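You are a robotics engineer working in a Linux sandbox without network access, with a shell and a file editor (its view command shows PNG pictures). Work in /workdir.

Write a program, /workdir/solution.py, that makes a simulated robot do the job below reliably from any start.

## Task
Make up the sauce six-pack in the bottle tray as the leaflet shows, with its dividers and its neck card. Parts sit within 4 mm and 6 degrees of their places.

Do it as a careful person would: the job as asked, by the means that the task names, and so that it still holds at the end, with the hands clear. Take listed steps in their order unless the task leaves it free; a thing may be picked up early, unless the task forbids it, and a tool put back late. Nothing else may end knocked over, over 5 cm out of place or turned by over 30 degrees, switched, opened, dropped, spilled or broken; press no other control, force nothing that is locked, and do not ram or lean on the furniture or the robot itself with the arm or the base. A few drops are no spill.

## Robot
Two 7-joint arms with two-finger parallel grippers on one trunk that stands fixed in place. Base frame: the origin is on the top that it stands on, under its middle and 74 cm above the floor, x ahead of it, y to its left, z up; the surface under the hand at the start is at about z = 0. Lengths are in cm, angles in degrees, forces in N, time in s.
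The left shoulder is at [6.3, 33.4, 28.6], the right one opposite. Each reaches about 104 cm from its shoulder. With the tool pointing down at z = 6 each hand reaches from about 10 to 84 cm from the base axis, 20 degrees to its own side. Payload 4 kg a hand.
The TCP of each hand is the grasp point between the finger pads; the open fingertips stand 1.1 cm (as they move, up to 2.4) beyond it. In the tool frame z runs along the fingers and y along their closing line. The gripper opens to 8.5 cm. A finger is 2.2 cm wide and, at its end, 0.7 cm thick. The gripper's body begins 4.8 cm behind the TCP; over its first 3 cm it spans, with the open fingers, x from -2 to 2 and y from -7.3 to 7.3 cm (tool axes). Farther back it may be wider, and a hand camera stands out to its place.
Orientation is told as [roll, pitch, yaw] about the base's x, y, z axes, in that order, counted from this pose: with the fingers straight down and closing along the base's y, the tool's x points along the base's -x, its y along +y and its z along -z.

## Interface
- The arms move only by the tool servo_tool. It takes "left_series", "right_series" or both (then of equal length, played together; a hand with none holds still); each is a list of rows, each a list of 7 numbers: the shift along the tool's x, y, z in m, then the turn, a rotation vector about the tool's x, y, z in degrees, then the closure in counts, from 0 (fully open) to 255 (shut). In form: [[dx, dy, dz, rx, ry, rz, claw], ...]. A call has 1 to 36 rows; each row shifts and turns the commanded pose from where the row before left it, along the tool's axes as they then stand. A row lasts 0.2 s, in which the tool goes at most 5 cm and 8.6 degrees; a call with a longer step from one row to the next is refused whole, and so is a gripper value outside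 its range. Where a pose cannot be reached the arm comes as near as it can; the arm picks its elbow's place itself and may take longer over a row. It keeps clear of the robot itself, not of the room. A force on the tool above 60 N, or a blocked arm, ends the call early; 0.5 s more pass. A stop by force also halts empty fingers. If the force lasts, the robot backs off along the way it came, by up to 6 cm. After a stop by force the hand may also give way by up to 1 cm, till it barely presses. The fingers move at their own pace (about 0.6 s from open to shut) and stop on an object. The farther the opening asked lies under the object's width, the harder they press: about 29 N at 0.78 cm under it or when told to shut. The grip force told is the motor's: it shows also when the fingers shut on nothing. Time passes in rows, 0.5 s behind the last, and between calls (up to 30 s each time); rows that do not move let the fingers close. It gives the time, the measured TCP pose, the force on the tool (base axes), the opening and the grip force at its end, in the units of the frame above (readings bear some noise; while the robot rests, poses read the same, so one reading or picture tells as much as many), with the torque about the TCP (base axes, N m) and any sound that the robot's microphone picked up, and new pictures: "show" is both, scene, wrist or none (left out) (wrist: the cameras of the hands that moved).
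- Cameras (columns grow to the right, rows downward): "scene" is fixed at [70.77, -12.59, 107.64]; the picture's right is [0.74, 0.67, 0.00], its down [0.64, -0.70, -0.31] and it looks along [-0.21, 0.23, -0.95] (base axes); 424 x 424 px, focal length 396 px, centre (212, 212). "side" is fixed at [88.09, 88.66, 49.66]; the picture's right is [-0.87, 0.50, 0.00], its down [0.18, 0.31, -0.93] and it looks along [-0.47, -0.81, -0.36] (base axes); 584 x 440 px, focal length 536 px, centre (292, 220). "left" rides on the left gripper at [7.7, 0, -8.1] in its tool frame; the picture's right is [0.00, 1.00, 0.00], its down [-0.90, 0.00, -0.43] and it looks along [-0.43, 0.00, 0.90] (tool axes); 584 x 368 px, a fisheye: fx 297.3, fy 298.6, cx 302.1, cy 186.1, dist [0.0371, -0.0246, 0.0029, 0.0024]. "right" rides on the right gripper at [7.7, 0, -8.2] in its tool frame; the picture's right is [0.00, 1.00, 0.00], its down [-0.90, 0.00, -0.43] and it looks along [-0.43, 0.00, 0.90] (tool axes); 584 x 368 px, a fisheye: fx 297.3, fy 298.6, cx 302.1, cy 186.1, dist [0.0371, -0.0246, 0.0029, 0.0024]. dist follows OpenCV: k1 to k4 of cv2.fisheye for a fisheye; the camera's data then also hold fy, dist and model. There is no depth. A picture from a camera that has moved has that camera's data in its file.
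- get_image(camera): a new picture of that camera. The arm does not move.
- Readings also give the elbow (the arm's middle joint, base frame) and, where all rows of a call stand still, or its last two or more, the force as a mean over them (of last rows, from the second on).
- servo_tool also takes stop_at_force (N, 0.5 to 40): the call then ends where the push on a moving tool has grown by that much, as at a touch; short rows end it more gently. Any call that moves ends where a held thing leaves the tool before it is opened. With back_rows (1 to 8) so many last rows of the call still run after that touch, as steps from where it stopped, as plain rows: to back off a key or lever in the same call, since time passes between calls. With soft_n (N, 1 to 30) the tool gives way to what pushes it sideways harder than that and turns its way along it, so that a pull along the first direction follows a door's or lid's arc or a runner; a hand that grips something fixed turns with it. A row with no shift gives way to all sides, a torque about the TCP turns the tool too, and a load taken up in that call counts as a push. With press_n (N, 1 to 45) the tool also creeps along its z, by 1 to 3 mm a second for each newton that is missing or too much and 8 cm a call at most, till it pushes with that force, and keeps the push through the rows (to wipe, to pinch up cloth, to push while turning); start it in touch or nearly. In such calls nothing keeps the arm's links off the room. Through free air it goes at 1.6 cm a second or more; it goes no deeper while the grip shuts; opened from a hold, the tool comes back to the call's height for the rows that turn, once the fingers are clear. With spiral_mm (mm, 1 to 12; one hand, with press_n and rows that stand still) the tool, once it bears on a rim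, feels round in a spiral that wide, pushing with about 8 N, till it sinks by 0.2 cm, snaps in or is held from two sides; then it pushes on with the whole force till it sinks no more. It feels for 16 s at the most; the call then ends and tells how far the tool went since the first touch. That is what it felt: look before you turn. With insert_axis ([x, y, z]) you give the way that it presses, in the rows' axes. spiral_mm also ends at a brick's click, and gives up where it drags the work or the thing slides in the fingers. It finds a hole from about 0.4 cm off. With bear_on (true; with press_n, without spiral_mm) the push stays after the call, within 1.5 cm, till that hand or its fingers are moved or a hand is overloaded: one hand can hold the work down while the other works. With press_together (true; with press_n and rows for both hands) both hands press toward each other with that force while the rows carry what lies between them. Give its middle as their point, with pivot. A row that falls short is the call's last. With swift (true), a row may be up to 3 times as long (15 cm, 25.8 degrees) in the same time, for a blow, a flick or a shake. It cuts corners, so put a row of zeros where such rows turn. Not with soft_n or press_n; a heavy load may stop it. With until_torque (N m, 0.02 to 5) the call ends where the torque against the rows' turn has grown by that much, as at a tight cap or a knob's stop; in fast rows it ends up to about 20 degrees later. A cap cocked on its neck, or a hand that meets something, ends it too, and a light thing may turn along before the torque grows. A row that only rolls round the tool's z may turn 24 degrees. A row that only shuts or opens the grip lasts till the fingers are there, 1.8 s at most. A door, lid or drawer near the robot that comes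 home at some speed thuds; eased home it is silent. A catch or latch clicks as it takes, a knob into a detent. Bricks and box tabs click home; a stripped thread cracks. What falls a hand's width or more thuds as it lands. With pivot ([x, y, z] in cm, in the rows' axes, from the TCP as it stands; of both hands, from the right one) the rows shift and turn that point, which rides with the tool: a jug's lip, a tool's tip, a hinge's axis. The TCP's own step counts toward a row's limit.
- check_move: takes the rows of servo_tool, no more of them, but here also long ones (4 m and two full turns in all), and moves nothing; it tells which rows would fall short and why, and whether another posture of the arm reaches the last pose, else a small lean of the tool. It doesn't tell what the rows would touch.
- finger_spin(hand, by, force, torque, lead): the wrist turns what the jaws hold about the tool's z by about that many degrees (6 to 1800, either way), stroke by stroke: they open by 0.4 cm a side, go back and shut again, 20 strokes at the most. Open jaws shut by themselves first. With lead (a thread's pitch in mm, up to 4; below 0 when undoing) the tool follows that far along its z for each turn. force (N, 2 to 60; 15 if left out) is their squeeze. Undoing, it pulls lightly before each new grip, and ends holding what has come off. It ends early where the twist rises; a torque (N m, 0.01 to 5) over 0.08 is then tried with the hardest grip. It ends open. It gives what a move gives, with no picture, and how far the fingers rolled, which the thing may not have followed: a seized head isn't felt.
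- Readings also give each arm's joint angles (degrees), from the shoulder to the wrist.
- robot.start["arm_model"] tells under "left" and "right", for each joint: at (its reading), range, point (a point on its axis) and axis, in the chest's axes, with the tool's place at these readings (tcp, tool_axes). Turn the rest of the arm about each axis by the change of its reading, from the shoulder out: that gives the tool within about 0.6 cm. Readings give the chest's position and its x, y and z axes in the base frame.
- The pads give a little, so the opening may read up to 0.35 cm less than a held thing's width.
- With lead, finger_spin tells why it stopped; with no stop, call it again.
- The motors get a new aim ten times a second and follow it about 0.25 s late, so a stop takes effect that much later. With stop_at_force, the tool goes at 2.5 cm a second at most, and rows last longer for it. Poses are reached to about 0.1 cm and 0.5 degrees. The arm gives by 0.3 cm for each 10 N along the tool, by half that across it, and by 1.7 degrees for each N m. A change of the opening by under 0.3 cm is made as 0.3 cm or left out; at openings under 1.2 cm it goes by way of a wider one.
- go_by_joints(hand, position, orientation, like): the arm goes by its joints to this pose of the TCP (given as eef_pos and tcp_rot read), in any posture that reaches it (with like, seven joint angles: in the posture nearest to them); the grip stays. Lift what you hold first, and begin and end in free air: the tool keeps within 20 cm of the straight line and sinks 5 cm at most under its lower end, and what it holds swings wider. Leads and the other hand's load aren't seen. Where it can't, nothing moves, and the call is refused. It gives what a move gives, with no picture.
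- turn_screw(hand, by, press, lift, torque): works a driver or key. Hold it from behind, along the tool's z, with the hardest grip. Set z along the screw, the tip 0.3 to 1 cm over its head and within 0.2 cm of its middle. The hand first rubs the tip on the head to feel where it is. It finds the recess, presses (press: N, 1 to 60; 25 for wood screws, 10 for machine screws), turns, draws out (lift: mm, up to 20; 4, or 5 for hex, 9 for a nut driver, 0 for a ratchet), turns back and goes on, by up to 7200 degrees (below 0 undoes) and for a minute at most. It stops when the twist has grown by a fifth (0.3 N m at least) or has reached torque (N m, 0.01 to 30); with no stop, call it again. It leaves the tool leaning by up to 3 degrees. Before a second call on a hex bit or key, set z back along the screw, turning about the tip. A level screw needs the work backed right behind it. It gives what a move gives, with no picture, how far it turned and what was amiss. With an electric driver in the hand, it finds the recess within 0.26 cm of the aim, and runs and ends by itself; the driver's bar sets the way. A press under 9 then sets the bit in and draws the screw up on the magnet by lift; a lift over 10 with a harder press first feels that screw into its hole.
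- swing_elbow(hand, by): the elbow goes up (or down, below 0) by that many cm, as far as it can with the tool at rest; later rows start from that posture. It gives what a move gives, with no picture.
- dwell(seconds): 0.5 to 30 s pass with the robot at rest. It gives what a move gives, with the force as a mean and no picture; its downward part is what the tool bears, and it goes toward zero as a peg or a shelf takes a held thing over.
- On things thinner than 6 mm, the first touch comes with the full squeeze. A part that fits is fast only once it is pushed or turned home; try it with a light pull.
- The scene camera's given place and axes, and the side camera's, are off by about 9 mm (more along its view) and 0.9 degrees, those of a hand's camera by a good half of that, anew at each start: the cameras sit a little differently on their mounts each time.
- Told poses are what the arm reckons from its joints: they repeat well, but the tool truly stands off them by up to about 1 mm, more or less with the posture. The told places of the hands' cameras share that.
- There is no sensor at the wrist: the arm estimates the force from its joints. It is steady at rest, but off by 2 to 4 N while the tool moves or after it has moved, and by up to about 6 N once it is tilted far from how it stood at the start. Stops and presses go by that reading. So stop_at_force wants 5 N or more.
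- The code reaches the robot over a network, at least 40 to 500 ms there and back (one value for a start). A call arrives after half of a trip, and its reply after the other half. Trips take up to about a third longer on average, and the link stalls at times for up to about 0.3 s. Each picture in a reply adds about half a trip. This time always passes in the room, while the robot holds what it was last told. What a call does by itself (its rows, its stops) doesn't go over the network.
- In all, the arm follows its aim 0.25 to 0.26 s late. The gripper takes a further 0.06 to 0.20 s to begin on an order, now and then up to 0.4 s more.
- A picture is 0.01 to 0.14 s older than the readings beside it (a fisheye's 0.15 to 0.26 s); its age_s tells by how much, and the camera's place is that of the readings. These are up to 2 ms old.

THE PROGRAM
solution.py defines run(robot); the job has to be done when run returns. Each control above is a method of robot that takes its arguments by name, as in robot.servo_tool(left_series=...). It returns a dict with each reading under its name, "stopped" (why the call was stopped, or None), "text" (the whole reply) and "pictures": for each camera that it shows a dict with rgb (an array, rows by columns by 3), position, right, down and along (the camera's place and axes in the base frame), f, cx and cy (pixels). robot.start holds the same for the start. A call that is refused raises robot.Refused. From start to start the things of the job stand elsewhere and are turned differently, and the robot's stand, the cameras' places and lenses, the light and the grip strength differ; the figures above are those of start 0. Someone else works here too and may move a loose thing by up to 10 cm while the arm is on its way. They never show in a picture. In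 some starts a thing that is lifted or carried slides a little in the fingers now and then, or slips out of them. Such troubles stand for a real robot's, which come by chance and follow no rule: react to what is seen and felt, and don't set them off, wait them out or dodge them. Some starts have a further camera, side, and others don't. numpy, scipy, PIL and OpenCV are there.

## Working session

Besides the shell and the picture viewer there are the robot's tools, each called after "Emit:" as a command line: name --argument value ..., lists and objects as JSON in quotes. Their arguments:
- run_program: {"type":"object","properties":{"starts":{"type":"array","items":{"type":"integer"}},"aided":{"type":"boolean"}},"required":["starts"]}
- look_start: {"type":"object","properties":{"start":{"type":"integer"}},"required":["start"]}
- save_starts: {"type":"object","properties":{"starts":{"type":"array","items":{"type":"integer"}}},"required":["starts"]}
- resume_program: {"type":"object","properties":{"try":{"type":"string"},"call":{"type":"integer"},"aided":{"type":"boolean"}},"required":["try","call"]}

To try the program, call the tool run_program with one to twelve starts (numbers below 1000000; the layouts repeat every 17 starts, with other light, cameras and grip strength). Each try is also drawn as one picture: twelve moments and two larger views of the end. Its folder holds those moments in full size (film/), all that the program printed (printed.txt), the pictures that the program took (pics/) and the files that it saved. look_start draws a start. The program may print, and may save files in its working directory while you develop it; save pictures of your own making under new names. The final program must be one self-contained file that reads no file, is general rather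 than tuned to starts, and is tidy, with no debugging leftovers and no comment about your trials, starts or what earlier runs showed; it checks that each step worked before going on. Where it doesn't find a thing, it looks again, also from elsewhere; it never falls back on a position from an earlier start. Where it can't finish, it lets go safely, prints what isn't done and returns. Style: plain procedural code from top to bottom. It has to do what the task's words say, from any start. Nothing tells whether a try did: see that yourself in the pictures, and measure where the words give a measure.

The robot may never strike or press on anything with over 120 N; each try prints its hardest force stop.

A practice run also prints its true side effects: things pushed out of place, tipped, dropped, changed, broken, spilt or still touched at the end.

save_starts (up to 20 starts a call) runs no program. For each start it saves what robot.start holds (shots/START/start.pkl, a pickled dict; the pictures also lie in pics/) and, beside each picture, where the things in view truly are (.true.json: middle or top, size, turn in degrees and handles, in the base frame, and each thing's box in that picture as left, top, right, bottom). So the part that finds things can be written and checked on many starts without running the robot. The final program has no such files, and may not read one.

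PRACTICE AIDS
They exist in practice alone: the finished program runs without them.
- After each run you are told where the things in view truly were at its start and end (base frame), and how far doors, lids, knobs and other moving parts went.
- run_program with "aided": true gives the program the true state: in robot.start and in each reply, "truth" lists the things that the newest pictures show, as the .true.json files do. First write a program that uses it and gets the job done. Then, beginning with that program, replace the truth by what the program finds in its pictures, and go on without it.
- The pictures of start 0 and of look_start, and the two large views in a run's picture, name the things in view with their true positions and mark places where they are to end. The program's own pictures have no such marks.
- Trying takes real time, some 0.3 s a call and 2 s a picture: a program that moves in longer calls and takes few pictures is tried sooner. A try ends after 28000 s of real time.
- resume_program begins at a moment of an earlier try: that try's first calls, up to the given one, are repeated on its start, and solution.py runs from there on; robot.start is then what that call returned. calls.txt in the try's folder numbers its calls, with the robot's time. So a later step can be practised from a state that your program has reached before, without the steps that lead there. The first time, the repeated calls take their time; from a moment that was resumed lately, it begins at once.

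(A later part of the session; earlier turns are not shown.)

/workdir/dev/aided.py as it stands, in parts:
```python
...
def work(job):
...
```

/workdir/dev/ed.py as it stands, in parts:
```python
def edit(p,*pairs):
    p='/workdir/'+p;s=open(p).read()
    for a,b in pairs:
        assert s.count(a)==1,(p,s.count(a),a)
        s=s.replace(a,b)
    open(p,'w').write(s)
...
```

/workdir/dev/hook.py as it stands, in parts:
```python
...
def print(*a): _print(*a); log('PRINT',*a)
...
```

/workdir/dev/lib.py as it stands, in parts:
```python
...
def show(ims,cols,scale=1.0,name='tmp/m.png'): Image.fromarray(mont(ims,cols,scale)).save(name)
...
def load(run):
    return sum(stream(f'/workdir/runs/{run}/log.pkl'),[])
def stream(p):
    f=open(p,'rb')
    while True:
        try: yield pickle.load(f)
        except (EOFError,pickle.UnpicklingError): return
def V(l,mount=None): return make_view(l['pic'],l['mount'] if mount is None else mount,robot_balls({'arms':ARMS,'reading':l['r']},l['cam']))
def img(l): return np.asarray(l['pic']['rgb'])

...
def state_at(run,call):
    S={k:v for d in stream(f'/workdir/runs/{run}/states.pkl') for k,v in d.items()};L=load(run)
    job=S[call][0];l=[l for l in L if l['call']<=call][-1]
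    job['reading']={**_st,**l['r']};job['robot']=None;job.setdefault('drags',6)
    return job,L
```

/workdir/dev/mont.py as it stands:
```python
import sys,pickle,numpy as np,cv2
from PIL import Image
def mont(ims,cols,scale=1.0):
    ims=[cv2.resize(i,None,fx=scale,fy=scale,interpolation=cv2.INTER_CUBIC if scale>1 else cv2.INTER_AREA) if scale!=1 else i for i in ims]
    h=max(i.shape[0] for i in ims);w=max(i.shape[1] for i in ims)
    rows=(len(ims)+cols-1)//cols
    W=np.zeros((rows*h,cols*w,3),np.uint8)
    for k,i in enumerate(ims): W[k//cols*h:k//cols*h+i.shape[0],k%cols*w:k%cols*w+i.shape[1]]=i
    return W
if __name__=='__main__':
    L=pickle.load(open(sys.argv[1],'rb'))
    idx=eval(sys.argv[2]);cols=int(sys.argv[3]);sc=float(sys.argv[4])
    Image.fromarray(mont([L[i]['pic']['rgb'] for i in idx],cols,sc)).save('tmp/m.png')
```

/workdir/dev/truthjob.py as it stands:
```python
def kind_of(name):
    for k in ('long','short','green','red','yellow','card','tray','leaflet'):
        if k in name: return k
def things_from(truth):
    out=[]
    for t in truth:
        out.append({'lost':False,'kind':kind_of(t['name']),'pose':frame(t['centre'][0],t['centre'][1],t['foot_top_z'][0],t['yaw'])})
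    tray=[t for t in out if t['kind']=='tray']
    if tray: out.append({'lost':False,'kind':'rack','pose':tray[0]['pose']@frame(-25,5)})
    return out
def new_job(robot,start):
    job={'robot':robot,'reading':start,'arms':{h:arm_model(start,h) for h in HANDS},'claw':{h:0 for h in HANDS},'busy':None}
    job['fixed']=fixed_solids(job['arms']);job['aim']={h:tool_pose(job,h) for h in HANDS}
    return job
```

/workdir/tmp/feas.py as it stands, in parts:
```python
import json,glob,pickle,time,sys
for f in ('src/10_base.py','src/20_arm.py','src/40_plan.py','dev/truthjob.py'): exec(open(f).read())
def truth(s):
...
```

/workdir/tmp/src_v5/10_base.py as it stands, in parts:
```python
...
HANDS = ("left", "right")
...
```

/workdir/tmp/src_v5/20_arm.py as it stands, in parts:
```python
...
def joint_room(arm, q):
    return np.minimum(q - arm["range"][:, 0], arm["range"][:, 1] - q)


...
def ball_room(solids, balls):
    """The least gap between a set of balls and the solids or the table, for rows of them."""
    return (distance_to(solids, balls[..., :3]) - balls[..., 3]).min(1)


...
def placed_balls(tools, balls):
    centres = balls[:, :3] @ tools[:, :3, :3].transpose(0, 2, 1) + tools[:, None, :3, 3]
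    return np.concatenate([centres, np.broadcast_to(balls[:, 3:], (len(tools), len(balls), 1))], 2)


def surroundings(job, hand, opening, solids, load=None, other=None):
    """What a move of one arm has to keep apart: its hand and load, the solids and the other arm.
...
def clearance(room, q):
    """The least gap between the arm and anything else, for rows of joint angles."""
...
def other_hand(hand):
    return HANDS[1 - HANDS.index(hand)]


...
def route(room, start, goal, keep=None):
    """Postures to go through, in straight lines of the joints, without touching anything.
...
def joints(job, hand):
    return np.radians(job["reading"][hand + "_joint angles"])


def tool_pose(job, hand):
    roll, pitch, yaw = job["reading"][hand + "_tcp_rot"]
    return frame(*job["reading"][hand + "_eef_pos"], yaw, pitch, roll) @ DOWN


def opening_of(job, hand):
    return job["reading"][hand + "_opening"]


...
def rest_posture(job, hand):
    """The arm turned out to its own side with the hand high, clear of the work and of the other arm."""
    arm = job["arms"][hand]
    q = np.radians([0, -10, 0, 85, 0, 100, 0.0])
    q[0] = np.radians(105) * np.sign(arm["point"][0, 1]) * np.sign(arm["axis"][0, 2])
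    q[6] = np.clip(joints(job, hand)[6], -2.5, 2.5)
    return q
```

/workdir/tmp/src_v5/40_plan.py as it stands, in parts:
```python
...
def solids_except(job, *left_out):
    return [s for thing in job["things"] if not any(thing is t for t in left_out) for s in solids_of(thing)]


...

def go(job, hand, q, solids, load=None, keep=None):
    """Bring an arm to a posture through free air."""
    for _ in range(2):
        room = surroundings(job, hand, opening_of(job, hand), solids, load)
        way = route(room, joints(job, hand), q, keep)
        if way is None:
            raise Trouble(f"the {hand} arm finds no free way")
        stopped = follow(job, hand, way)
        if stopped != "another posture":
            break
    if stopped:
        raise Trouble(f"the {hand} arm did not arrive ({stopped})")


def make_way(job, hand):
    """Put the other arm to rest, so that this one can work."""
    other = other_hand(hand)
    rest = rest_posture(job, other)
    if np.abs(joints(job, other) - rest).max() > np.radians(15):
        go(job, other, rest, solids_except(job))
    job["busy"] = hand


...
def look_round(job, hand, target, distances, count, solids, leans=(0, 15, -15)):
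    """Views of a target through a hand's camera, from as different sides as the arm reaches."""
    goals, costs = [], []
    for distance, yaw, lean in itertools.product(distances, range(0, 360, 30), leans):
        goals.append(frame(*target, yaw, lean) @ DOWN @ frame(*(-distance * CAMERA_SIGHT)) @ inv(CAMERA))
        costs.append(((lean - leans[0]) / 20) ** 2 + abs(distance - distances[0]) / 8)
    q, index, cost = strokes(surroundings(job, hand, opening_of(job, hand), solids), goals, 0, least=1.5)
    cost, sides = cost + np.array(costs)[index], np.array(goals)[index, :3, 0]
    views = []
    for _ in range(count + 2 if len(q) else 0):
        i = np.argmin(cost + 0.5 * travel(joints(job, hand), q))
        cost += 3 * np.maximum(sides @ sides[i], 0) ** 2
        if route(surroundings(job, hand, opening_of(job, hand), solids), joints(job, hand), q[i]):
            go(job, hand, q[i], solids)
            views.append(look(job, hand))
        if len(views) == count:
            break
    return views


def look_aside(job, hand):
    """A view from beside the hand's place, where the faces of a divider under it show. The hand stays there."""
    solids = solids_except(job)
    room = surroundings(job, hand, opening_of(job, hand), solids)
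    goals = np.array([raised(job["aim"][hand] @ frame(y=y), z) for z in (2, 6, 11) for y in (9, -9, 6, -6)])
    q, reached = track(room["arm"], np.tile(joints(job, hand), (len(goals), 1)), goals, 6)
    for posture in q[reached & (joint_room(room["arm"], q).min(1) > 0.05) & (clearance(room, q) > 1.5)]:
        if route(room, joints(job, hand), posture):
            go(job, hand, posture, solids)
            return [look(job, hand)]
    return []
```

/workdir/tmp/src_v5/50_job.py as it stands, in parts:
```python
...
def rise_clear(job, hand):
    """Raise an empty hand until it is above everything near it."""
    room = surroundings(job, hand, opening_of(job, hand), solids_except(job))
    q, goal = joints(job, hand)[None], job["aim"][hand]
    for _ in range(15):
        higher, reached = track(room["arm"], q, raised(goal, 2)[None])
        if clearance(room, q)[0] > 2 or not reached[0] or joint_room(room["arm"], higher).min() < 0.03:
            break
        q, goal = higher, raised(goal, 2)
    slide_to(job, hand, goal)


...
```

```bash
cd /workdir; cat dev/hook.py dev/resume.py dev/x1.py build.sh; tail -40 runs/020_start303/log.txt
```

```text
# ================================================================ development logging
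import pickle, copy, traceback, sys as _sys
LOG=[]; _lf=open('log.pkl','wb'); _sf=open('states.pkl','wb'); _f=open('log.txt','w'); _print=print; _J={}; _TRUTH={}; _N=[0]
np.set_printoptions(precision=2,suppress=True,linewidth=200)
def log(*a): _print(f"[{_J['job']['reading']['t'] if 'job' in _J else 0:6.1f} c{_N[0]}]",*a,file=_f,flush=True)
def print(*a): _print(*a); log('PRINT',*a)
def _kind(name):
    for k in ('long','short','green','red','yellow','card','tray','leaflet'):
        if k in name: return k
_H={'card':3.2,'long':2.9,'short':2.9,'tray':2.6,'leaflet':0,'rack':0}
def _err(thing):
    c=centre_of(thing)
    ts=sorted(_TRUTH.get(thing['kind'],[]),key=lambda t:norm(np.array(t['centre'])-c))
    s=f"{thing['kind']}{' LOST' if thing['lost'] else ''} at {c.round(2)} yaw {yaw_of(thing['pose']):.1f} lean {lean_of(thing['pose']):.0f}"
    if ts:
        t=ts[0]; s+=f" err {(c-np.array(t['centre'])).round(2)} dyaw {((yaw_of(thing['pose'])-t['yaw']+90)%180-90) if thing['kind'] not in COLOURS else 0:.1f} tilt {t['tilt']}"
    return s
class _Robot:
    def __init__(s,r): s.r=r; s.start=r.start; s.Refused=r.Refused; s.note(r.start)
    def note(s,x):
        if x.get('truth'):
            for k in set(_kind(t['name']) for t in x['truth']): _TRUTH[k]=[t for t in x['truth'] if _kind(t['name'])==k]
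            _J['truth']=x['truth']
    def __getattr__(s,n):
        def call(**k):
            _N[0]+=1
            try: x=getattr(s.r,n)(**k)
            except s.r.Refused as e:
                log('REFUSED',n,e); raise
            s.note(x)
            if x.get('stopped'): log('  stopped',n,x['stopped'][:150])
            for l in x.get('text','').split('\n'):
                if l.lower().startswith('sound') : log('  ',l[:120])
            return x
        return call
def _state(job): return copy.deepcopy({k:v for k,v in job.items() if k not in('robot','tray_views','reading')})
_view_of=view_of
def view_of(job,camera,picture):
    _J['job']=job
    v=_view_of(job,camera,picture)
    LOG.append(0); pickle.dump([dict(cam=camera,pic=picture,r={k:x for k,x in job['reading'].items() if k not in('pictures','truth')},truth=_J.get('truth'),call=_N[0],
        tag='/'.join(f.name for f in traceback.extract_stack()[:-1] if f.name in _TRACED),mount=v['mount'].copy(),things=job['things'])],_lf); _lf.flush()
    v['n']=len(LOG)-1
    return v
_TRACED=set()
def _trace(name,before=None,after=None):
    if name not in globals(): return
    f=globals()[name]; _TRACED.add(name)
    def g(*a,**k):
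        if before: log(name,before(*a,**k))
        t=time.process_time()
        try: r=f(*a,**k)
        except Trouble as e:
            log(name,'TROUBLE',e); raise
        if after: log(name,'->',after(r,*a,**k),f'({time.process_time()-t:.1f}s)')
        return r
    globals()[name]=g
_STATES={}
def _keep(job):
    pickle.dump({_N[0]:(_state(job),[v['n'] for v in job.get('tray_views',[])])},_sf); _sf.flush(); return ''
def _plan(p):
    if not p: return None
    if not p['put']: return f"DRAG {p['hand']} {p['shift']} "+_err(p['part'])
    return (f"{p['hand']} cost {p['cost']:.1f} grip {p['grip']['width']},{p['grip']['around']} lean {180-lean_of(p['grip']['tool']):.0f} to {p['place'][:3,3]} lean {lean_of(p['place']):.0f} | "
        +_err(p['part'])+(' ONWARD '+_plan(p['onward']) if p['onward'] else ''))
_trace('survey',None,lambda r,job:(_err(job['tray']),job['mounts']))
_trace('find_things',None,lambda r,job,views:str(r)+''.join('\n      '+_err(t) for t in job['things']))
_trace('plan_step',lambda job,kind,*a:'======== '+kind+_keep(job),lambda p,*a:_plan(p))
_trace('approach',None,lambda r,job,plan:(bool(r),_err(plan['part'])))
_trace('set_grip',None,lambda r,job,hand,o:(hand,o,r))
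_trace('take',None,lambda r,job,plan,*a:opening_of(job,plan['hand']))
_trace('aim_at_tray',None,lambda r,job,plan:twist(inv(tool_at(plan['place'],plan['put']))@r))
_trace('lower',None,lambda r,job,plan,goal,*a:(r,twist(inv(goal)@tool_pose(job,plan['hand'])),job['reading'][plan['hand']+'_ft_force']))
_trace('sits_right',None,lambda r,job,part,hand:(bool(r),len(LOG)-1,_err(part)))
_trace('free_hands',lambda job,*a:_keep(job))
_trace('drag',None,lambda r,job,plan:_err(plan['part']))
_trace('put_back',lambda job,*a:'')
_trace('find_again',lambda job,thing:_keep(job)+_err(thing),lambda r,job,thing:_err(thing))
_trace('locate',None,lambda r,job,thing,views,*a:(bool(r),[v['n'] for v in views]))
def _trueoff(job):
    bs=[np.array(t['centre'])*(1,1,0) for k in COLOURS for t in _TRUTH.get(k,[])]
    if len(bs)!=6: return ''
    d=np.array([min([b-p[:3,3]*(1,1,0) for b in bs],key=norm) for k,p in places(job) if k in COLOURS]);return (d-d.mean(0))[:,:2].round(2).tolist()
_trace('stray_bottle',None,lambda r,job:(r[0]['kind'],r[1][:2,3],r[2][:2],round(float(norm(r[2])),2),'true',_trueoff(job)))
_trace('pack_is_whole',None,lambda r,job:r)
_fitted=fitted
def fitted(views,kind,*a,**k):
    r=_fitted(views,kind,*a,**k)
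    if len(views)<7: log('    fitted',[v.get('n') for v in views],_err(r[0]),r[1],round(r[2],2))
    return r
_is_gone=is_gone
def is_gone(job,thing,views):
    r=_is_gone(job,thing,views)
    if r: log('  GONE',[v.get('n') for v in views],_err(thing),evidence(scenes(job,views,thing),thing))
    return r
_sits=sits_right
_evidence=evidence
def sits_right(job,part,hand):
    global evidence
    def evidence(v,t):
        r=_evidence(v,t); log('    evidence',np.round(r,1)); return r
    try: return _sits(job,part,hand)
    finally: evidence=_evidence
_run=run
def run(robot):
    try: _run(_Robot(robot))
    except Exception:
        log(traceback.format_exc()); _print(traceback.format_exc()[-600:])
    finally:
        import resource
        if 'job' in _J: _print('t',_J['job']['reading']['t'],'calls',_N[0],'cpu',round(time.process_time()),'MB',resource.getrusage(resource.RUSAGE_SELF).ru_maxrss//1024)


# ================================================================ practice only: go on from a logged state
def _stream(p):
    f=open(p,'rb')
    while True:
        try: yield pickle.load(f)
        except (EOFError,pickle.UnpicklingError): return
def _job_from(robot,run,call):
    job={k:v for d in _stream(f'/workdir/runs/{run}/states.pkl') for k,v in d.items()}[call][0]
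    job['robot']=robot;job['reading']=robot.start;_N[0]=call;_J['job']=job
    job['reading']=robot.dwell(seconds=0.5)
    return job
def _steps(job,left):
    for _ in range(40):
        try:
            if work_on(job) or (len(open_steps(job))<=left and not any(t['lost'] for t in job['things'])): return
        except Trouble as e: print('Trouble',e)
def _run(robot):
    job=_job_from(robot,'017_start209',163);h='left'
    def true():
        t=robot.get_image(camera=h)['truth'];t=[x for x in t if 'short' in x['name'] and x['tilt']>45][0]
        return frame(*t['centre'][:2],0,t['yaw']),t
    part=[p for p in job['things'] if p['kind']=='short' and not stands(p)][0]
    T=drag_frame(part)
    g=grip_at((0,0,.3),0,(3,3,3),0,finger_reach(3)+.2,0,90)
    way=min(options(job,h,part,T,[g],'around'),key=lambda w:w['cost'])
    go(job,h,way['q'],solids_except(job));s=1
    for opening,x,spin,press,d in [(3,0,90,8,(0,6)),(3,0,90,4,(0,6)),(3,0,90,15,(0,6)),(3,0,90,8,(6,0)),(0,2.5,90,8,(0,6)),(0,2.5,0,8,(6,0)),(3,2.5,0,8,(0,6)),(6,0,90,8,(6,0))]:
        set_grip(job,h,opening);T,a=true()
        goal=min((T@frame(yaw=y)@grip_at((x,0,.3),0,(3,3,3),0,finger_reach(opening)+.2,0,spin+z)['tool'] for y in (0,180) for z in (0,180)),key=lambda G:norm(twist(inv(job['aim'][h])@G)[3:]))
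        s=-s;shift=s*np.array([*d,0.])
        slide_to(job,h,backed(goal,LIFT));slide_to(job,h,backed(goal,-1),1.0,stop_at_force=6)
        z=tool_pose(job,h)[2,3];p0=tool_pose(job,h)[:3,3]
        r=slide_to(job,h,frame(*shift)@job['aim'][h],.4,press_n=press);f=job['reading'][h+'_ft_force'];p1=tool_pose(job,h)[:3,3]
        slide_to(job,h,backed(job['aim'][h],LIFT));_,b=true()
        print(opening,x,spin,press,shift[:2],'tool',(p1-p0).round(1),'part',(np.array(b['centre'])-a['centre']).round(1),b['yaw']-a['yaw'],f,r)
#!/bin/bash
# ./build.sh [dev files...]
cd /workdir && cat src/*.py "$@" > solution.py && python -c "import ast;ast.parse(open('solution.py').read())" && wc -l solution.py
[ 319.5 c158] take -> 2.6 (0.0s)
[ 326.1 c161]     fitted [56] tray at [20.06 24.9   2.6 ] yaw 90.0 lean 0 160 0.98
[ 326.1 c161] aim_at_tray -> [ 0.03  0.07 -0.01 -0.01 -0.   -0.05] (0.0s)
[ 331.3 c163] lower -> (True, array([ 0.  , -0.02, -0.01, -0.04, -0.1 , -0.25]), [-2.1, -0.4, -0.1]) (0.0s)
[ 332.6 c164] set_grip -> ('left', 3.5, 3.56) (0.0s)
[ 333.9 c166]     evidence [12.9  0. ]
[ 333.9 c166] sits_right -> (True, 57, 'green at [22.68 24.97  6.75] yaw 90.0 lean 0') (0.1s)
[ 333.9 c166] plan_step ======== red
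[ 333.9 c166] plan_step -> right cost 3.7 grip 2.6,5.0 lean 20 to [17.38 30.27  0.3 ] lean 0 | red at [ 9.84 20.62  6.45] yaw 1.6 lean 0 (1.1s)
[ 342.6 c169] set_grip -> ('right', 5.0, 5.04) (0.0s)
[ 353.3 c175]     fitted [58] red at [ 9.8  20.54  6.45] yaw 6.5 lean 0 55 0.86
[ 353.3 c175] approach -> (True, 'red at [ 9.8  20.54  6.45] yaw 6.5 lean 0') (0.4s)
[ 361.2 c178] set_grip -> ('right', 0, 2.55) (0.0s)
[ 362.8 c179] take -> 2.55 (0.0s)
[ 368.5 c183]     fitted [61] tray at [19.96 24.99  2.6 ] yaw 90.1 lean 0 55 0.95
[ 368.5 c183] aim_at_tray -> [-0.04  0.06  0.02 -0.03  0.   -0.09] (0.0s)
[ 373.8 c185] lower -> (True, array([-0.  ,  0.05, -0.03, -0.2 ,  0.2 , -0.01]), [0.0, -1.7, 1.5]) (0.0s)
[ 374.9 c186] set_grip -> ('right', 3.5, 3.56) (0.0s)
[ 376.3 c188]     evidence [16.5  1.3]
[ 376.3 c188] sits_right -> (True, 62, 'red at [17.38 30.27  6.75] yaw 90.0 lean 0') (0.1s)
[ 376.3 c188] plan_step ======== red
[ 376.3 c188] plan_step -> right cost 3.1 grip 2.6,5.0 lean 20 to [22.68 19.67  0.3 ] lean 0 | red at [18.63 41.01  6.45] yaw -2.4 lean 0 (1.1s)
[ 379.3 c189] set_grip -> ('right', 5.0, 5.04) (0.0s)
[ 382.8 c194]     fitted [63] red at [18.57 41.06  6.45] yaw 0.6 lean 0 62 0.95
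[ 382.8 c194] approach -> (True, 'red at [18.57 41.06  6.45] yaw 0.6 lean 0') (0.3s)
[ 390.2 c197] set_grip -> ('right', 0, 2.55) (0.0s)
[ 391.7 c198] take TROUBLE the red bottle is not in the hand
[ 391.7 c198] PRINT Trouble: the red bottle is not in the hand.
[ 391.7 c198] free_hands 
[ 394.3 c200] set_grip -> ('right', 5.0, 5.04) (0.0s)
[ 397.8 c203] find_again red LOST at [18.59 41.04 13.93] yaw 120.6 lean 0
[ 397.8 c203] find_again TROUBLE the left arm finds no free way
[ 397.8 c203] PRINT Trouble: the left arm finds no free way.
[ 399.8 c205] find_again red LOST at [18.59 41.04 13.93] yaw 120.6 lean 0
[ 399.8 c205] find_again TROUBLE the left arm finds no free way
[ 399.8 c205] PRINT Trouble: the left arm finds no free way.
[ 401.7 c207] find_again red LOST at [18.59 41.04 13.93] yaw 120.6 lean 0
[ 401.7 c207] find_again TROUBLE the left arm finds no free way
[ 401.7 c207] PRINT Trouble: the left arm finds no free way.
[ 418.5 c214] PRINT Not in place: red bottle, yellow bottle, yellow bottle, neck card.
```

```bash
cd /workdir; cat > tmp/n.py <<'E'
exec(open('dev/lib.py').read())
job,L=state_at('020_start303',203)
print(job['busy'],{h:np.degrees(joints(job,h)) for h in HANDS},{h:np.degrees(rest_posture(job,h)) for h in HANDS})
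for h in HANDS:
    room=surroundings(job,h,opening_of(job,h),solids_except(job))
    print(h,tool_pose(job,h)[:3,3],clearance(room,np.array([joints(job,h),rest_posture(job,h)])))
    room=surroundings(job,h,opening_of(job,h),solids_except(job,*[t for t in job['things'] if t['lost']]))
    print(h,clearance(room,np.array([joints(job,h),rest_posture(job,h)])))
E
OMP_NUM_THREADS=1 python tmp/n.py; sed -n 195,210p runs/020_start303/calls.txt | cut -c1-250
```

```text
right {'left': array([-100.3,  -10.2,    3.3,   85.2,    0.9,  100. ,  -17.9]), 'right': array([  75.5,   57.1,    3.3,   36.5,  -17.1,   72.3, -133.2])} {'left': array([-105. ,  -10. ,    0. ,   85. ,    0. ,  100. ,  -17.9]), 'right': array([-105. ,  -10. ,    0. ,   85. ,    0. ,  100. , -133.2])}
left [-0.58 57.87 47.31] [0.47 0.48]
left [0.47 0.48]
right [18.75 40.72 20.29] [ 0.85 13.66]
right [ 0.85 13.66]
195 385.2 s servo_tool
196 388.9 s servo_tool
197 390.2 s servo_tool
198 391.7 s servo_tool
199 392.9 s dwell
200 394.3 s servo_tool
201 395.4 s servo_tool
202 396.7 s servo_tool
203 397.8 s servo_tool
204 398.8 s servo_tool
205 399.8 s servo_tool
206 400.8 s servo_tool
207 401.7 s servo_tool
208 402.7 s servo_tool
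209 403.6 s servo_tool
210 406.5 s go_by_joints
```

```bash
cd /workdir; cat dev/ed.py; cat > tmp/p1.py <<'E'
exec(open('dev/ed.py').read())
edit('src/40_plan.py',
('''def go(job, hand, q, solids, load=None, keep=None):
    """Bring an arm to a posture through free air."""
    for _ in range(2):
        room = surroundings(job, hand, opening_of(job, hand), solids, load)
        way = route(room, joints(job, hand), q, keep)
''','''def way_to(job, hand, q, solids, load=None, keep=None):
    return route(surroundings(job, hand, opening_of(job, hand), solids, load), joints(job, hand), q, keep)


def go(job, hand, q, solids, load=None, keep=None):
    """Bring an arm to a posture through free air."""
    for _ in range(2):
        way = way_to(job, hand, q, solids, load, keep)
'''),
('''    """Put the other arm to rest, so that this one can work."""
    other = other_hand(hand)
    rest = rest_posture(job, other)
    if np.abs(joints(job, other) - rest).max() > np.radians(15):
        go(job, other, rest, solids_except(job))
''','''    """Put the other arm to rest, so that this one can work. If this one is in its way, it goes to rest first."""
    other, solids = other_hand(hand), solids_except(job)
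    rest = rest_posture(job, other)
    if np.abs(joints(job, other) - rest).max() > np.radians(15):
        if hand not in job["held"] and not way_to(job, other, rest, solids):
            go(job, hand, rest_posture(job, hand), solids)
        go(job, other, rest, solids)
'''),
('''        if route(surroundings(job, hand, opening_of(job, hand), solids), joints(job, hand), q[i]):
''','''        if way_to(job, hand, q[i], solids):
'''),
('''        if route(room, joints(job, hand), posture):
''','''        if way_to(job, hand, posture, solids):
'''))
edit('src/50_job.py',
('''        if clearance(room, q)[0] > 2 or not reached[0] or joint_room(room["arm"], higher).min() < 0.03:
''','''        gap = ball_room(room["solids"], placed_balls(goal[None], room["balls"]))[0]
        if gap > 2 or not reached[0] or joint_room(room["arm"], higher).min() < 0.03:
'''))
E
python tmp/p1.py; grep -n "TROUBLE\|lower\|take\|put_back\|plan_step" runs/020_start304/log.txt | head -30; cat tmp/i.py
```

```text
def edit(p,*pairs):
    p='/workdir/'+p;s=open(p).read()
    for a,b in pairs:
        assert s.count(a)==1,(p,s.count(a),a)
        s=s.replace(a,b)
    open(p,'w').write(s)
def between(p,a,b,new):
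    p='/workdir/'+p;s=open(p).read();i=s.index(a);j=s.index(b,i)
    open(p,'w').write(s[:i]+new+s[j:])
16:[ 104.5 c42] plan_step ======== long
17:[ 104.5 c42] plan_step -> left cost 6.2 grip 0.3,2.6 lean 30 to [20.07 25.02  0.3 ] lean 0 | long at [28.97 50.24  3.5 ] yaw 90.0 lean 0 (0.2s)
22:[ 121.5 c54] take -> 0.28 (0.0s)
32:[ 148.2 c77] lower -> (False, array([ 2.56, -0.09, -3.59, -0.02,  0.  ,  0.04]), [-0.9, -2.8, -1.5]) (0.0s)
35:[ 150.3 c79] put_back 
37:[ 152.9 c80] put_back TROUBLE the left arm did not arrive (stopped (left hand): the held thing left the tool; the commanded pose is now the measured one)
38:[ 152.9 c80] free_hands TROUBLE the left arm did not arrive (stopped (left hand): the held thing left the tool; the commanded pose is now the measured one)
66:[ 177.2 c96] plan_step ======== long
67:[ 177.2 c96] plan_step -> right cost 3.7 grip 0.3,2.6 lean 0 to [20.07 25.02  0.3 ] lean 0 | long at [18.82 25.15  4.05] yaw -64.3 lean 15 (0.3s)
72:[ 210.9 c112] take -> 0.28 (0.0s)
75:[ 218.4 c116] lower -> (True, array([-0.01, -0.02,  0.05,  0.2 ,  0.  ,  0.1 ]), [0.6, -0.7, 0.9]) (0.0s)
79:[ 221.8 c120] plan_step ======== short
80:[ 221.8 c120] plan_step -> right cost 5.2 grip 0.3,2.6 lean 20 to [20.07 22.37  0.3 ] lean 0 | short at [21.09 50.11  3.5 ] yaw 89.7 lean 0 (0.4s)
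85:[ 235.4 c130] take -> 0.28 (0.0s)
88:[ 247.2 c135] lower -> (True, array([-0.04, -0.  , -0.02, -0.1 ,  0.1 ,  0.01]), [0.5, -0.8, 1.7]) (0.0s)
92:[ 252.3 c139] plan_step ======== short
93:[ 252.3 c139] plan_step -> left cost 5.3 grip 0.3,2.6 lean 20 to [20.07 27.67  0.3 ] lean 0 | short at [25.11 50.1   3.5 ] yaw 89.6 lean 0 (0.2s)
98:[ 281.1 c155] take -> 0.28 (0.0s)
101:[ 288.4 c159] lower -> (True, array([-0.06,  0.03,  0.02, -0.07,  0.2 ,  0.09]), [-0.5, -0.8, 1.1]) (0.0s)
105:[ 292.5 c163] plan_step ======== green
106:[ 292.5 c163] plan_step -> left cost 2.2 grip 2.6,5.0 lean 20 to [17.42 25.02  0.3 ] lean 0 | green at [27.46  7.37  6.45] yaw -0.4 lean 0 (1.2s)
111:[ 306.6 c172] take -> 2.56 (0.0s)
114:[ 314.6 c177] lower -> (True, array([-0.04, -0.01,  0.03,  0.19, -0.1 , -0.02]), [-0.3, -0.9, -1.4]) (0.0s)
118:[ 316.8 c180] plan_step ======== green
119:[ 316.8 c180] plan_step -> left cost 1.7 grip 2.6,5.0 lean 10 to [22.72 25.02  0.3 ] lean 0 | green at [ 8.97 14.31  6.45] yaw -0.7 lean 0 (0.5s)
124:[ 329.0 c189] take -> 2.56 (0.0s)
127:[ 337.0 c194] lower -> (True, array([-0.04, -0.04, -0.03,  0.04,  0.1 ,  0.22]), [-0.7, -0.5, -0.9]) (0.0s)
131:[ 339.1 c197] plan_step ======== red
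132:[ 339.1 c197] plan_step -> right cost 3.9 grip 2.6,5.0 lean 20 to [17.42 30.32  0.3 ] lean 0 | red at [20.44  8.82  6.45] yaw -1.2 lean 0 (3.2s)
137:[ 369.8 c209] take -> 2.56 (0.0s)
exec(open('dev/lib.py').read())
ims=[]
for spec in sys.argv[1:]:
    run,calls=spec.split(':');L=load(run);calls=eval(calls)
    for c in calls:
        l=min(L,key=lambda l:abs(l['call']-c));im=cv2.resize(img(l),(584,368)) if l['cam'] not in HANDS else img(l).copy()
        cv2.putText(im,f"{run[-3:]} c{l['call']} {l['cam']} {l['tag']}",(4,16),0,.55,(255,0,255),2);ims.append(im)
show(ims,3)
```

```bash
cd /workdir; sed -n 16,66p runs/020_start304/log.txt | cut -c1-200; cat > tmp/n.py <<'E'
exec(open('dev/lib.py').read())
L=load('020_start304')
ims=[]
for n,l in enumerate(L):
    if 42<l['call']<60 and l['cam'] in HANDS:
        print(n,l['call'],l['tag'],l['cam'])
        v=V(l);part=[t for t in l['things'] if t['kind']=='long'][0]
        ims.append(cv2.resize(img(l),None,fx=1.5,fy=1.5))
show(ims,2)
E
OMP_NUM_THREADS=1 python tmp/n.py
```

```text
[ 104.5 c42] plan_step ======== long
[ 104.5 c42] plan_step -> left cost 6.2 grip 0.3,2.6 lean 30 to [20.07 25.02  0.3 ] lean 0 | long at [28.97 50.24  3.5 ] yaw 90.0 lean 0 (0.2s)
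[ 106.7 c43] set_grip -> ('left', 2.6, 2.56) (0.0s)
[ 114.5 c50]     fitted [20, 23] long at [29.12 50.07  3.5 ] yaw 90.0 lean 0 211 0.95
[ 114.5 c50] approach -> (True, 'long at [29.11 50.07  3.5 ] yaw 90.0 lean 0') (0.6s)
[ 120.1 c53] set_grip -> ('left', 0, 0.28) (0.0s)
[ 121.5 c54] take -> 0.28 (0.0s)
[ 126.2 c56]     fitted [24] tray at [20.14 25.    2.6 ] yaw 90.0 lean 0 153 0.96
[ 126.2 c56] aim_at_tray -> [-0.02  0.07 -0.01  0.02 -0.   -0.03] (0.0s)
[ 127.4 c58]   stopped servo_tool stopped in row 2 (left hand): the force on the tool changed by as much as was asked; the commanded pose now lies on the row's line, as far along as th
[ 130.9 c61]   stopped servo_tool stopped in row 2 (left hand): the force on the tool changed by as much as was asked; the commanded pose now lies on the row's line, as far along as th
[ 134.3 c64]   stopped servo_tool stopped in row 1 (left hand): the force on the tool changed by as much as was asked; the commanded pose now lies on the row's line, as far along as th
[ 137.2 c67]   stopped servo_tool stopped in row 1 (left hand): the force on the tool changed by as much as was asked; the commanded pose now lies on the row's line, as far along as th
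[ 140.0 c70]   stopped servo_tool stopped in row 1 (left hand): the force on the tool changed by as much as was asked; the commanded pose now lies on the row's line, as far along as th
[ 142.9 c73]   stopped servo_tool stopped in row 1 (left hand): the force on the tool changed by as much as was asked; the commanded pose now lies on the row's line, as far along as th
[ 146.0 c76]   stopped servo_tool stopped in row 1 (left hand): the force on the tool changed by as much as was asked; the commanded pose now lies on the row's line, as far along as th
[ 148.2 c77] lower -> (False, array([ 2.56, -0.09, -3.59, -0.02,  0.  ,  0.04]), [-0.9, -2.8, -1.5]) (0.0s)
[ 149.2 c78] PRINT Trouble: the long divider does not go down into its place.
[ 149.2 c78] free_hands 
[ 150.3 c79] put_back 
[ 150.3 c80]   stopped go_by_joints stopped (left hand): the held thing left the tool; the commanded pose is now the measured one
[ 152.9 c80] put_back TROUBLE the left arm did not arrive (stopped (left hand): the held thing left the tool; the commanded pose is now the measured one)
[ 152.9 c80] free_hands TROUBLE the left arm did not arrive (stopped (left hand): the held thing left the tool; the commanded pose is now the measured one)
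[ 152.9 c80] PRINT Trouble: the left arm did not arrive (stopped (left hand): the held thing left the tool; the commanded pose is now the measured one).
[ 152.9 c80] free_hands 
[ 155.2 c82] set_grip -> ('left', 2.6, 2.6) (0.0s)
[ 157.8 c85] find_again long LOST at [21.09 29.66 10.87] yaw -25.9 lean 0
[ 177.2 c96]     fitted [25, 26, 27, 28, 29, 30] card at [ 8.83 47.98  3.2 ] yaw 96.1 lean 0 746 0.99
[ 177.2 c96]     fitted [25, 26, 27, 28, 29, 30] green at [27.46  7.37  6.45] yaw -0.4 lean 0 130 0.98
[ 177.2 c96]     fitted [25, 26, 27, 28, 29, 30] green at [ 8.97 14.31  6.45] yaw -0.7 lean 0 83 0.92
[ 177.2 c96]     fitted [25, 26, 27, 28, 29, 30] red at [17.46 -1.    6.45] yaw 0.3 lean 0 55 0.9
[ 177.2 c96]     fitted [25, 26, 27, 28, 29, 30] red at [20.44  8.82  6.45] yaw -1.2 lean 0 83 0.91
[ 177.2 c96]     fitted [25, 26, 27, 28, 29, 30] yellow at [35.19  0.06  6.45] yaw 0.3 lean 0 58 0.94
[ 177.2 c96]     fitted [25, 26, 27, 28, 29, 30] yellow at [20.51 -9.77  6.45] yaw -2.2 lean 0 32 0.91
[ 177.2 c96]     fitted [25, 26, 27, 28, 29, 30] short at [25.12 50.1   3.5 ] yaw 89.6 lean 0 249 0.77
[ 177.2 c96]     fitted [25, 26, 27, 28, 29, 30] short at [21.11 50.11  3.5 ] yaw 89.7 lean 1 327 0.88
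[ 177.2 c96]     fitted [25, 26, 27, 28, 29, 30] leaflet at [47.17 32.92 13.29] yaw -93.4 lean 0 391 0.9
[ 177.2 c96]     fitted [25, 26, 27, 28, 29, 30] long at [19.86 24.9   3.2 ] yaw 90.3 lean 0 71 0.1
[ 177.2 c96]     fitted [25, 26, 27, 28, 29, 30] long at [18.84 25.    2.83] yaw -64.6 lean 12 180 0.37
[ 177.2 c96]     fitted [25, 26, 27, 28, 29, 30] long at [17.66 28.45  2.89] yaw -65.4 lean 5 129 0.25
[ 177.2 c96]     fitted [25, 26, 27, 28, 29, 30] long at [-4.08  8.17  0.15] yaw -58.3 lean 90 36 0.26
[ 177.2 c96]     fitted [25, 26, 27, 28, 29, 30] long at [-6.14 12.92  0.15] yaw -72.0 lean 90 31 0.21
[ 177.2 c96]     fitted [25, 26, 27, 28, 29, 30] long at [ 8.8  25.54 23.5 ] yaw -92.3 lean 105 171 0.48
[ 177.2 c96]     fitted [25, 26, 27, 28, 29, 30] long at [18.82 25.15  4.05] yaw -64.3 lean 15 646 0.79
[ 177.2 c96]     fitted [25, 26, 27, 28, 29, 30] long at [-3.54  8.81  0.15] yaw -56.2 lean 90 35 0.19
[ 177.2 c96]     fitted [25, 26, 27, 28, 29, 30] long at [-3.09 18.48  0.15] yaw -42.9 lean 90 15 0.06
[ 177.2 c96]     fitted [25, 26, 27, 28, 29, 30] long at [ 8.88 25.9  24.33] yaw -92.2 lean 74 147 0.47
[ 177.2 c96]     fitted [25, 26, 27, 28, 29, 30] long at [18.41 25.98  4.12] yaw -64.3 lean 166 581 0.74
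[ 177.2 c96] locate -> (True, [25, 26, 27, 28, 29, 30]) (2.2s)
[ 177.2 c96] find_again -> long at [18.82 25.15  4.05] yaw -64.3 lean 15 (5.9s)
[ 177.2 c96] plan_step ======== long
20 45 approach left
23 49 approach left
24 56 aim_at_tray left
```

View /workdir/tmp/m.png

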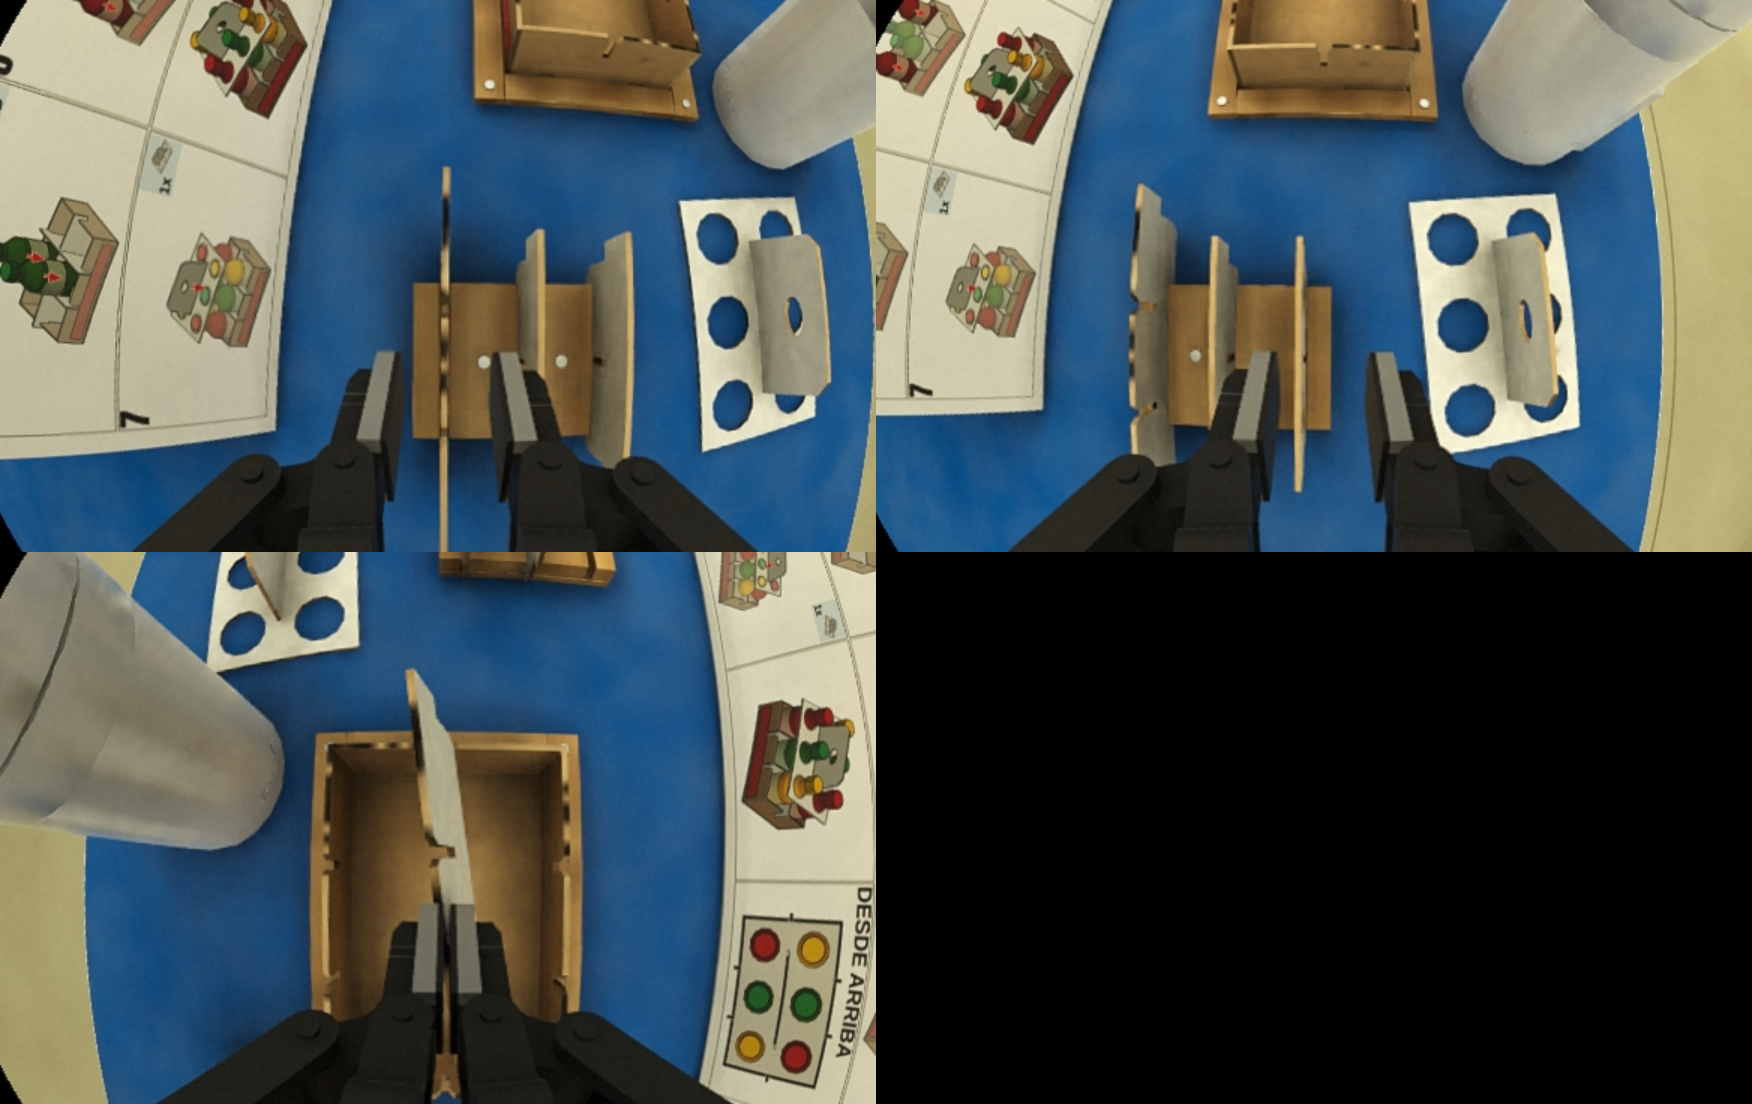

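```bash
cd /workdir; ls runs | cut -d_ -f1 | sort | uniq -c; cat > tmp/o.py <<'E'
exec(open('dev/lib.py').read())
out=[]
for d in sorted(glob.glob('runs/01[2367]_*')+glob.glob('runs/020_*')):
    run=d.split('/')[1]
    try: L=load(run);S={k:v for x in stream(f'{d}/states.pkl') for k,v in x.items()}
    except Exception as e: print(run,e);continue
    log=open(d+'/log.txt').read().split('\n')
    for n,l in enumerate(L):
        if not l['tag'].endswith('aim_at_tray'): continue
        prev=[x for x in log if 'plan_step ->' in x and int(x.split(']')[0].split('c')[1])<=l['call']][-1]
        kind=prev.split('| ')[-1].split()[0]
        if kind not in('long','short','card'): continue
        nxt=[x for x in log if 'lower ->' in x and int(x.split(']')[0].split('c')[1])>=l['call']][:1]
        job=S[max(k for k in S if k<=l['call'])][0]
        out.append(dict(run=run,n=n,l=l,kind=kind,prev=prev,nxt=nxt,edge=job['edge']))
    del L,S
pickle.dump(out,open('tmp/held.pkl','wb'));print(len(out))
E
OMP_NUM_THREADS=1 python tmp/o.py; ls -la tmp/held.pkl; grep -l "does not go down" runs/0{12,13,16,17,18,19,20}*/printed.txt
```

```text
      1 002
      1 003
      1 004
      1 005
      2 006
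     10 007
      4 008
     12 009
      1 010
      2 011
     10 012
     12 013
      1 014
      1 015
     12 016
      1 017
      1 018
      1 019
     12 020
016_start200 [Errno 2] No such file or directory: '/workdir/runs/016_start200/log.pkl'
016_start201 [Errno 2] No such file or directory: '/workdir/runs/016_start201/log.pkl'
016_start202 [Errno 2] No such file or directory: '/workdir/runs/016_start202/log.pkl'
016_start208 [Errno 2] No such file or directory: '/workdir/runs/016_start208/log.pkl'
016_start210 [Errno 2] No such file or directory: '/workdir/runs/016_start210/log.pkl'
162
-rw-r--r-- 1 agent agent 106031421 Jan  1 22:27 tmp/held.pkl
runs/013_start111/printed.txt
runs/016_start206/printed.txt
runs/020_start304/printed.txt
```

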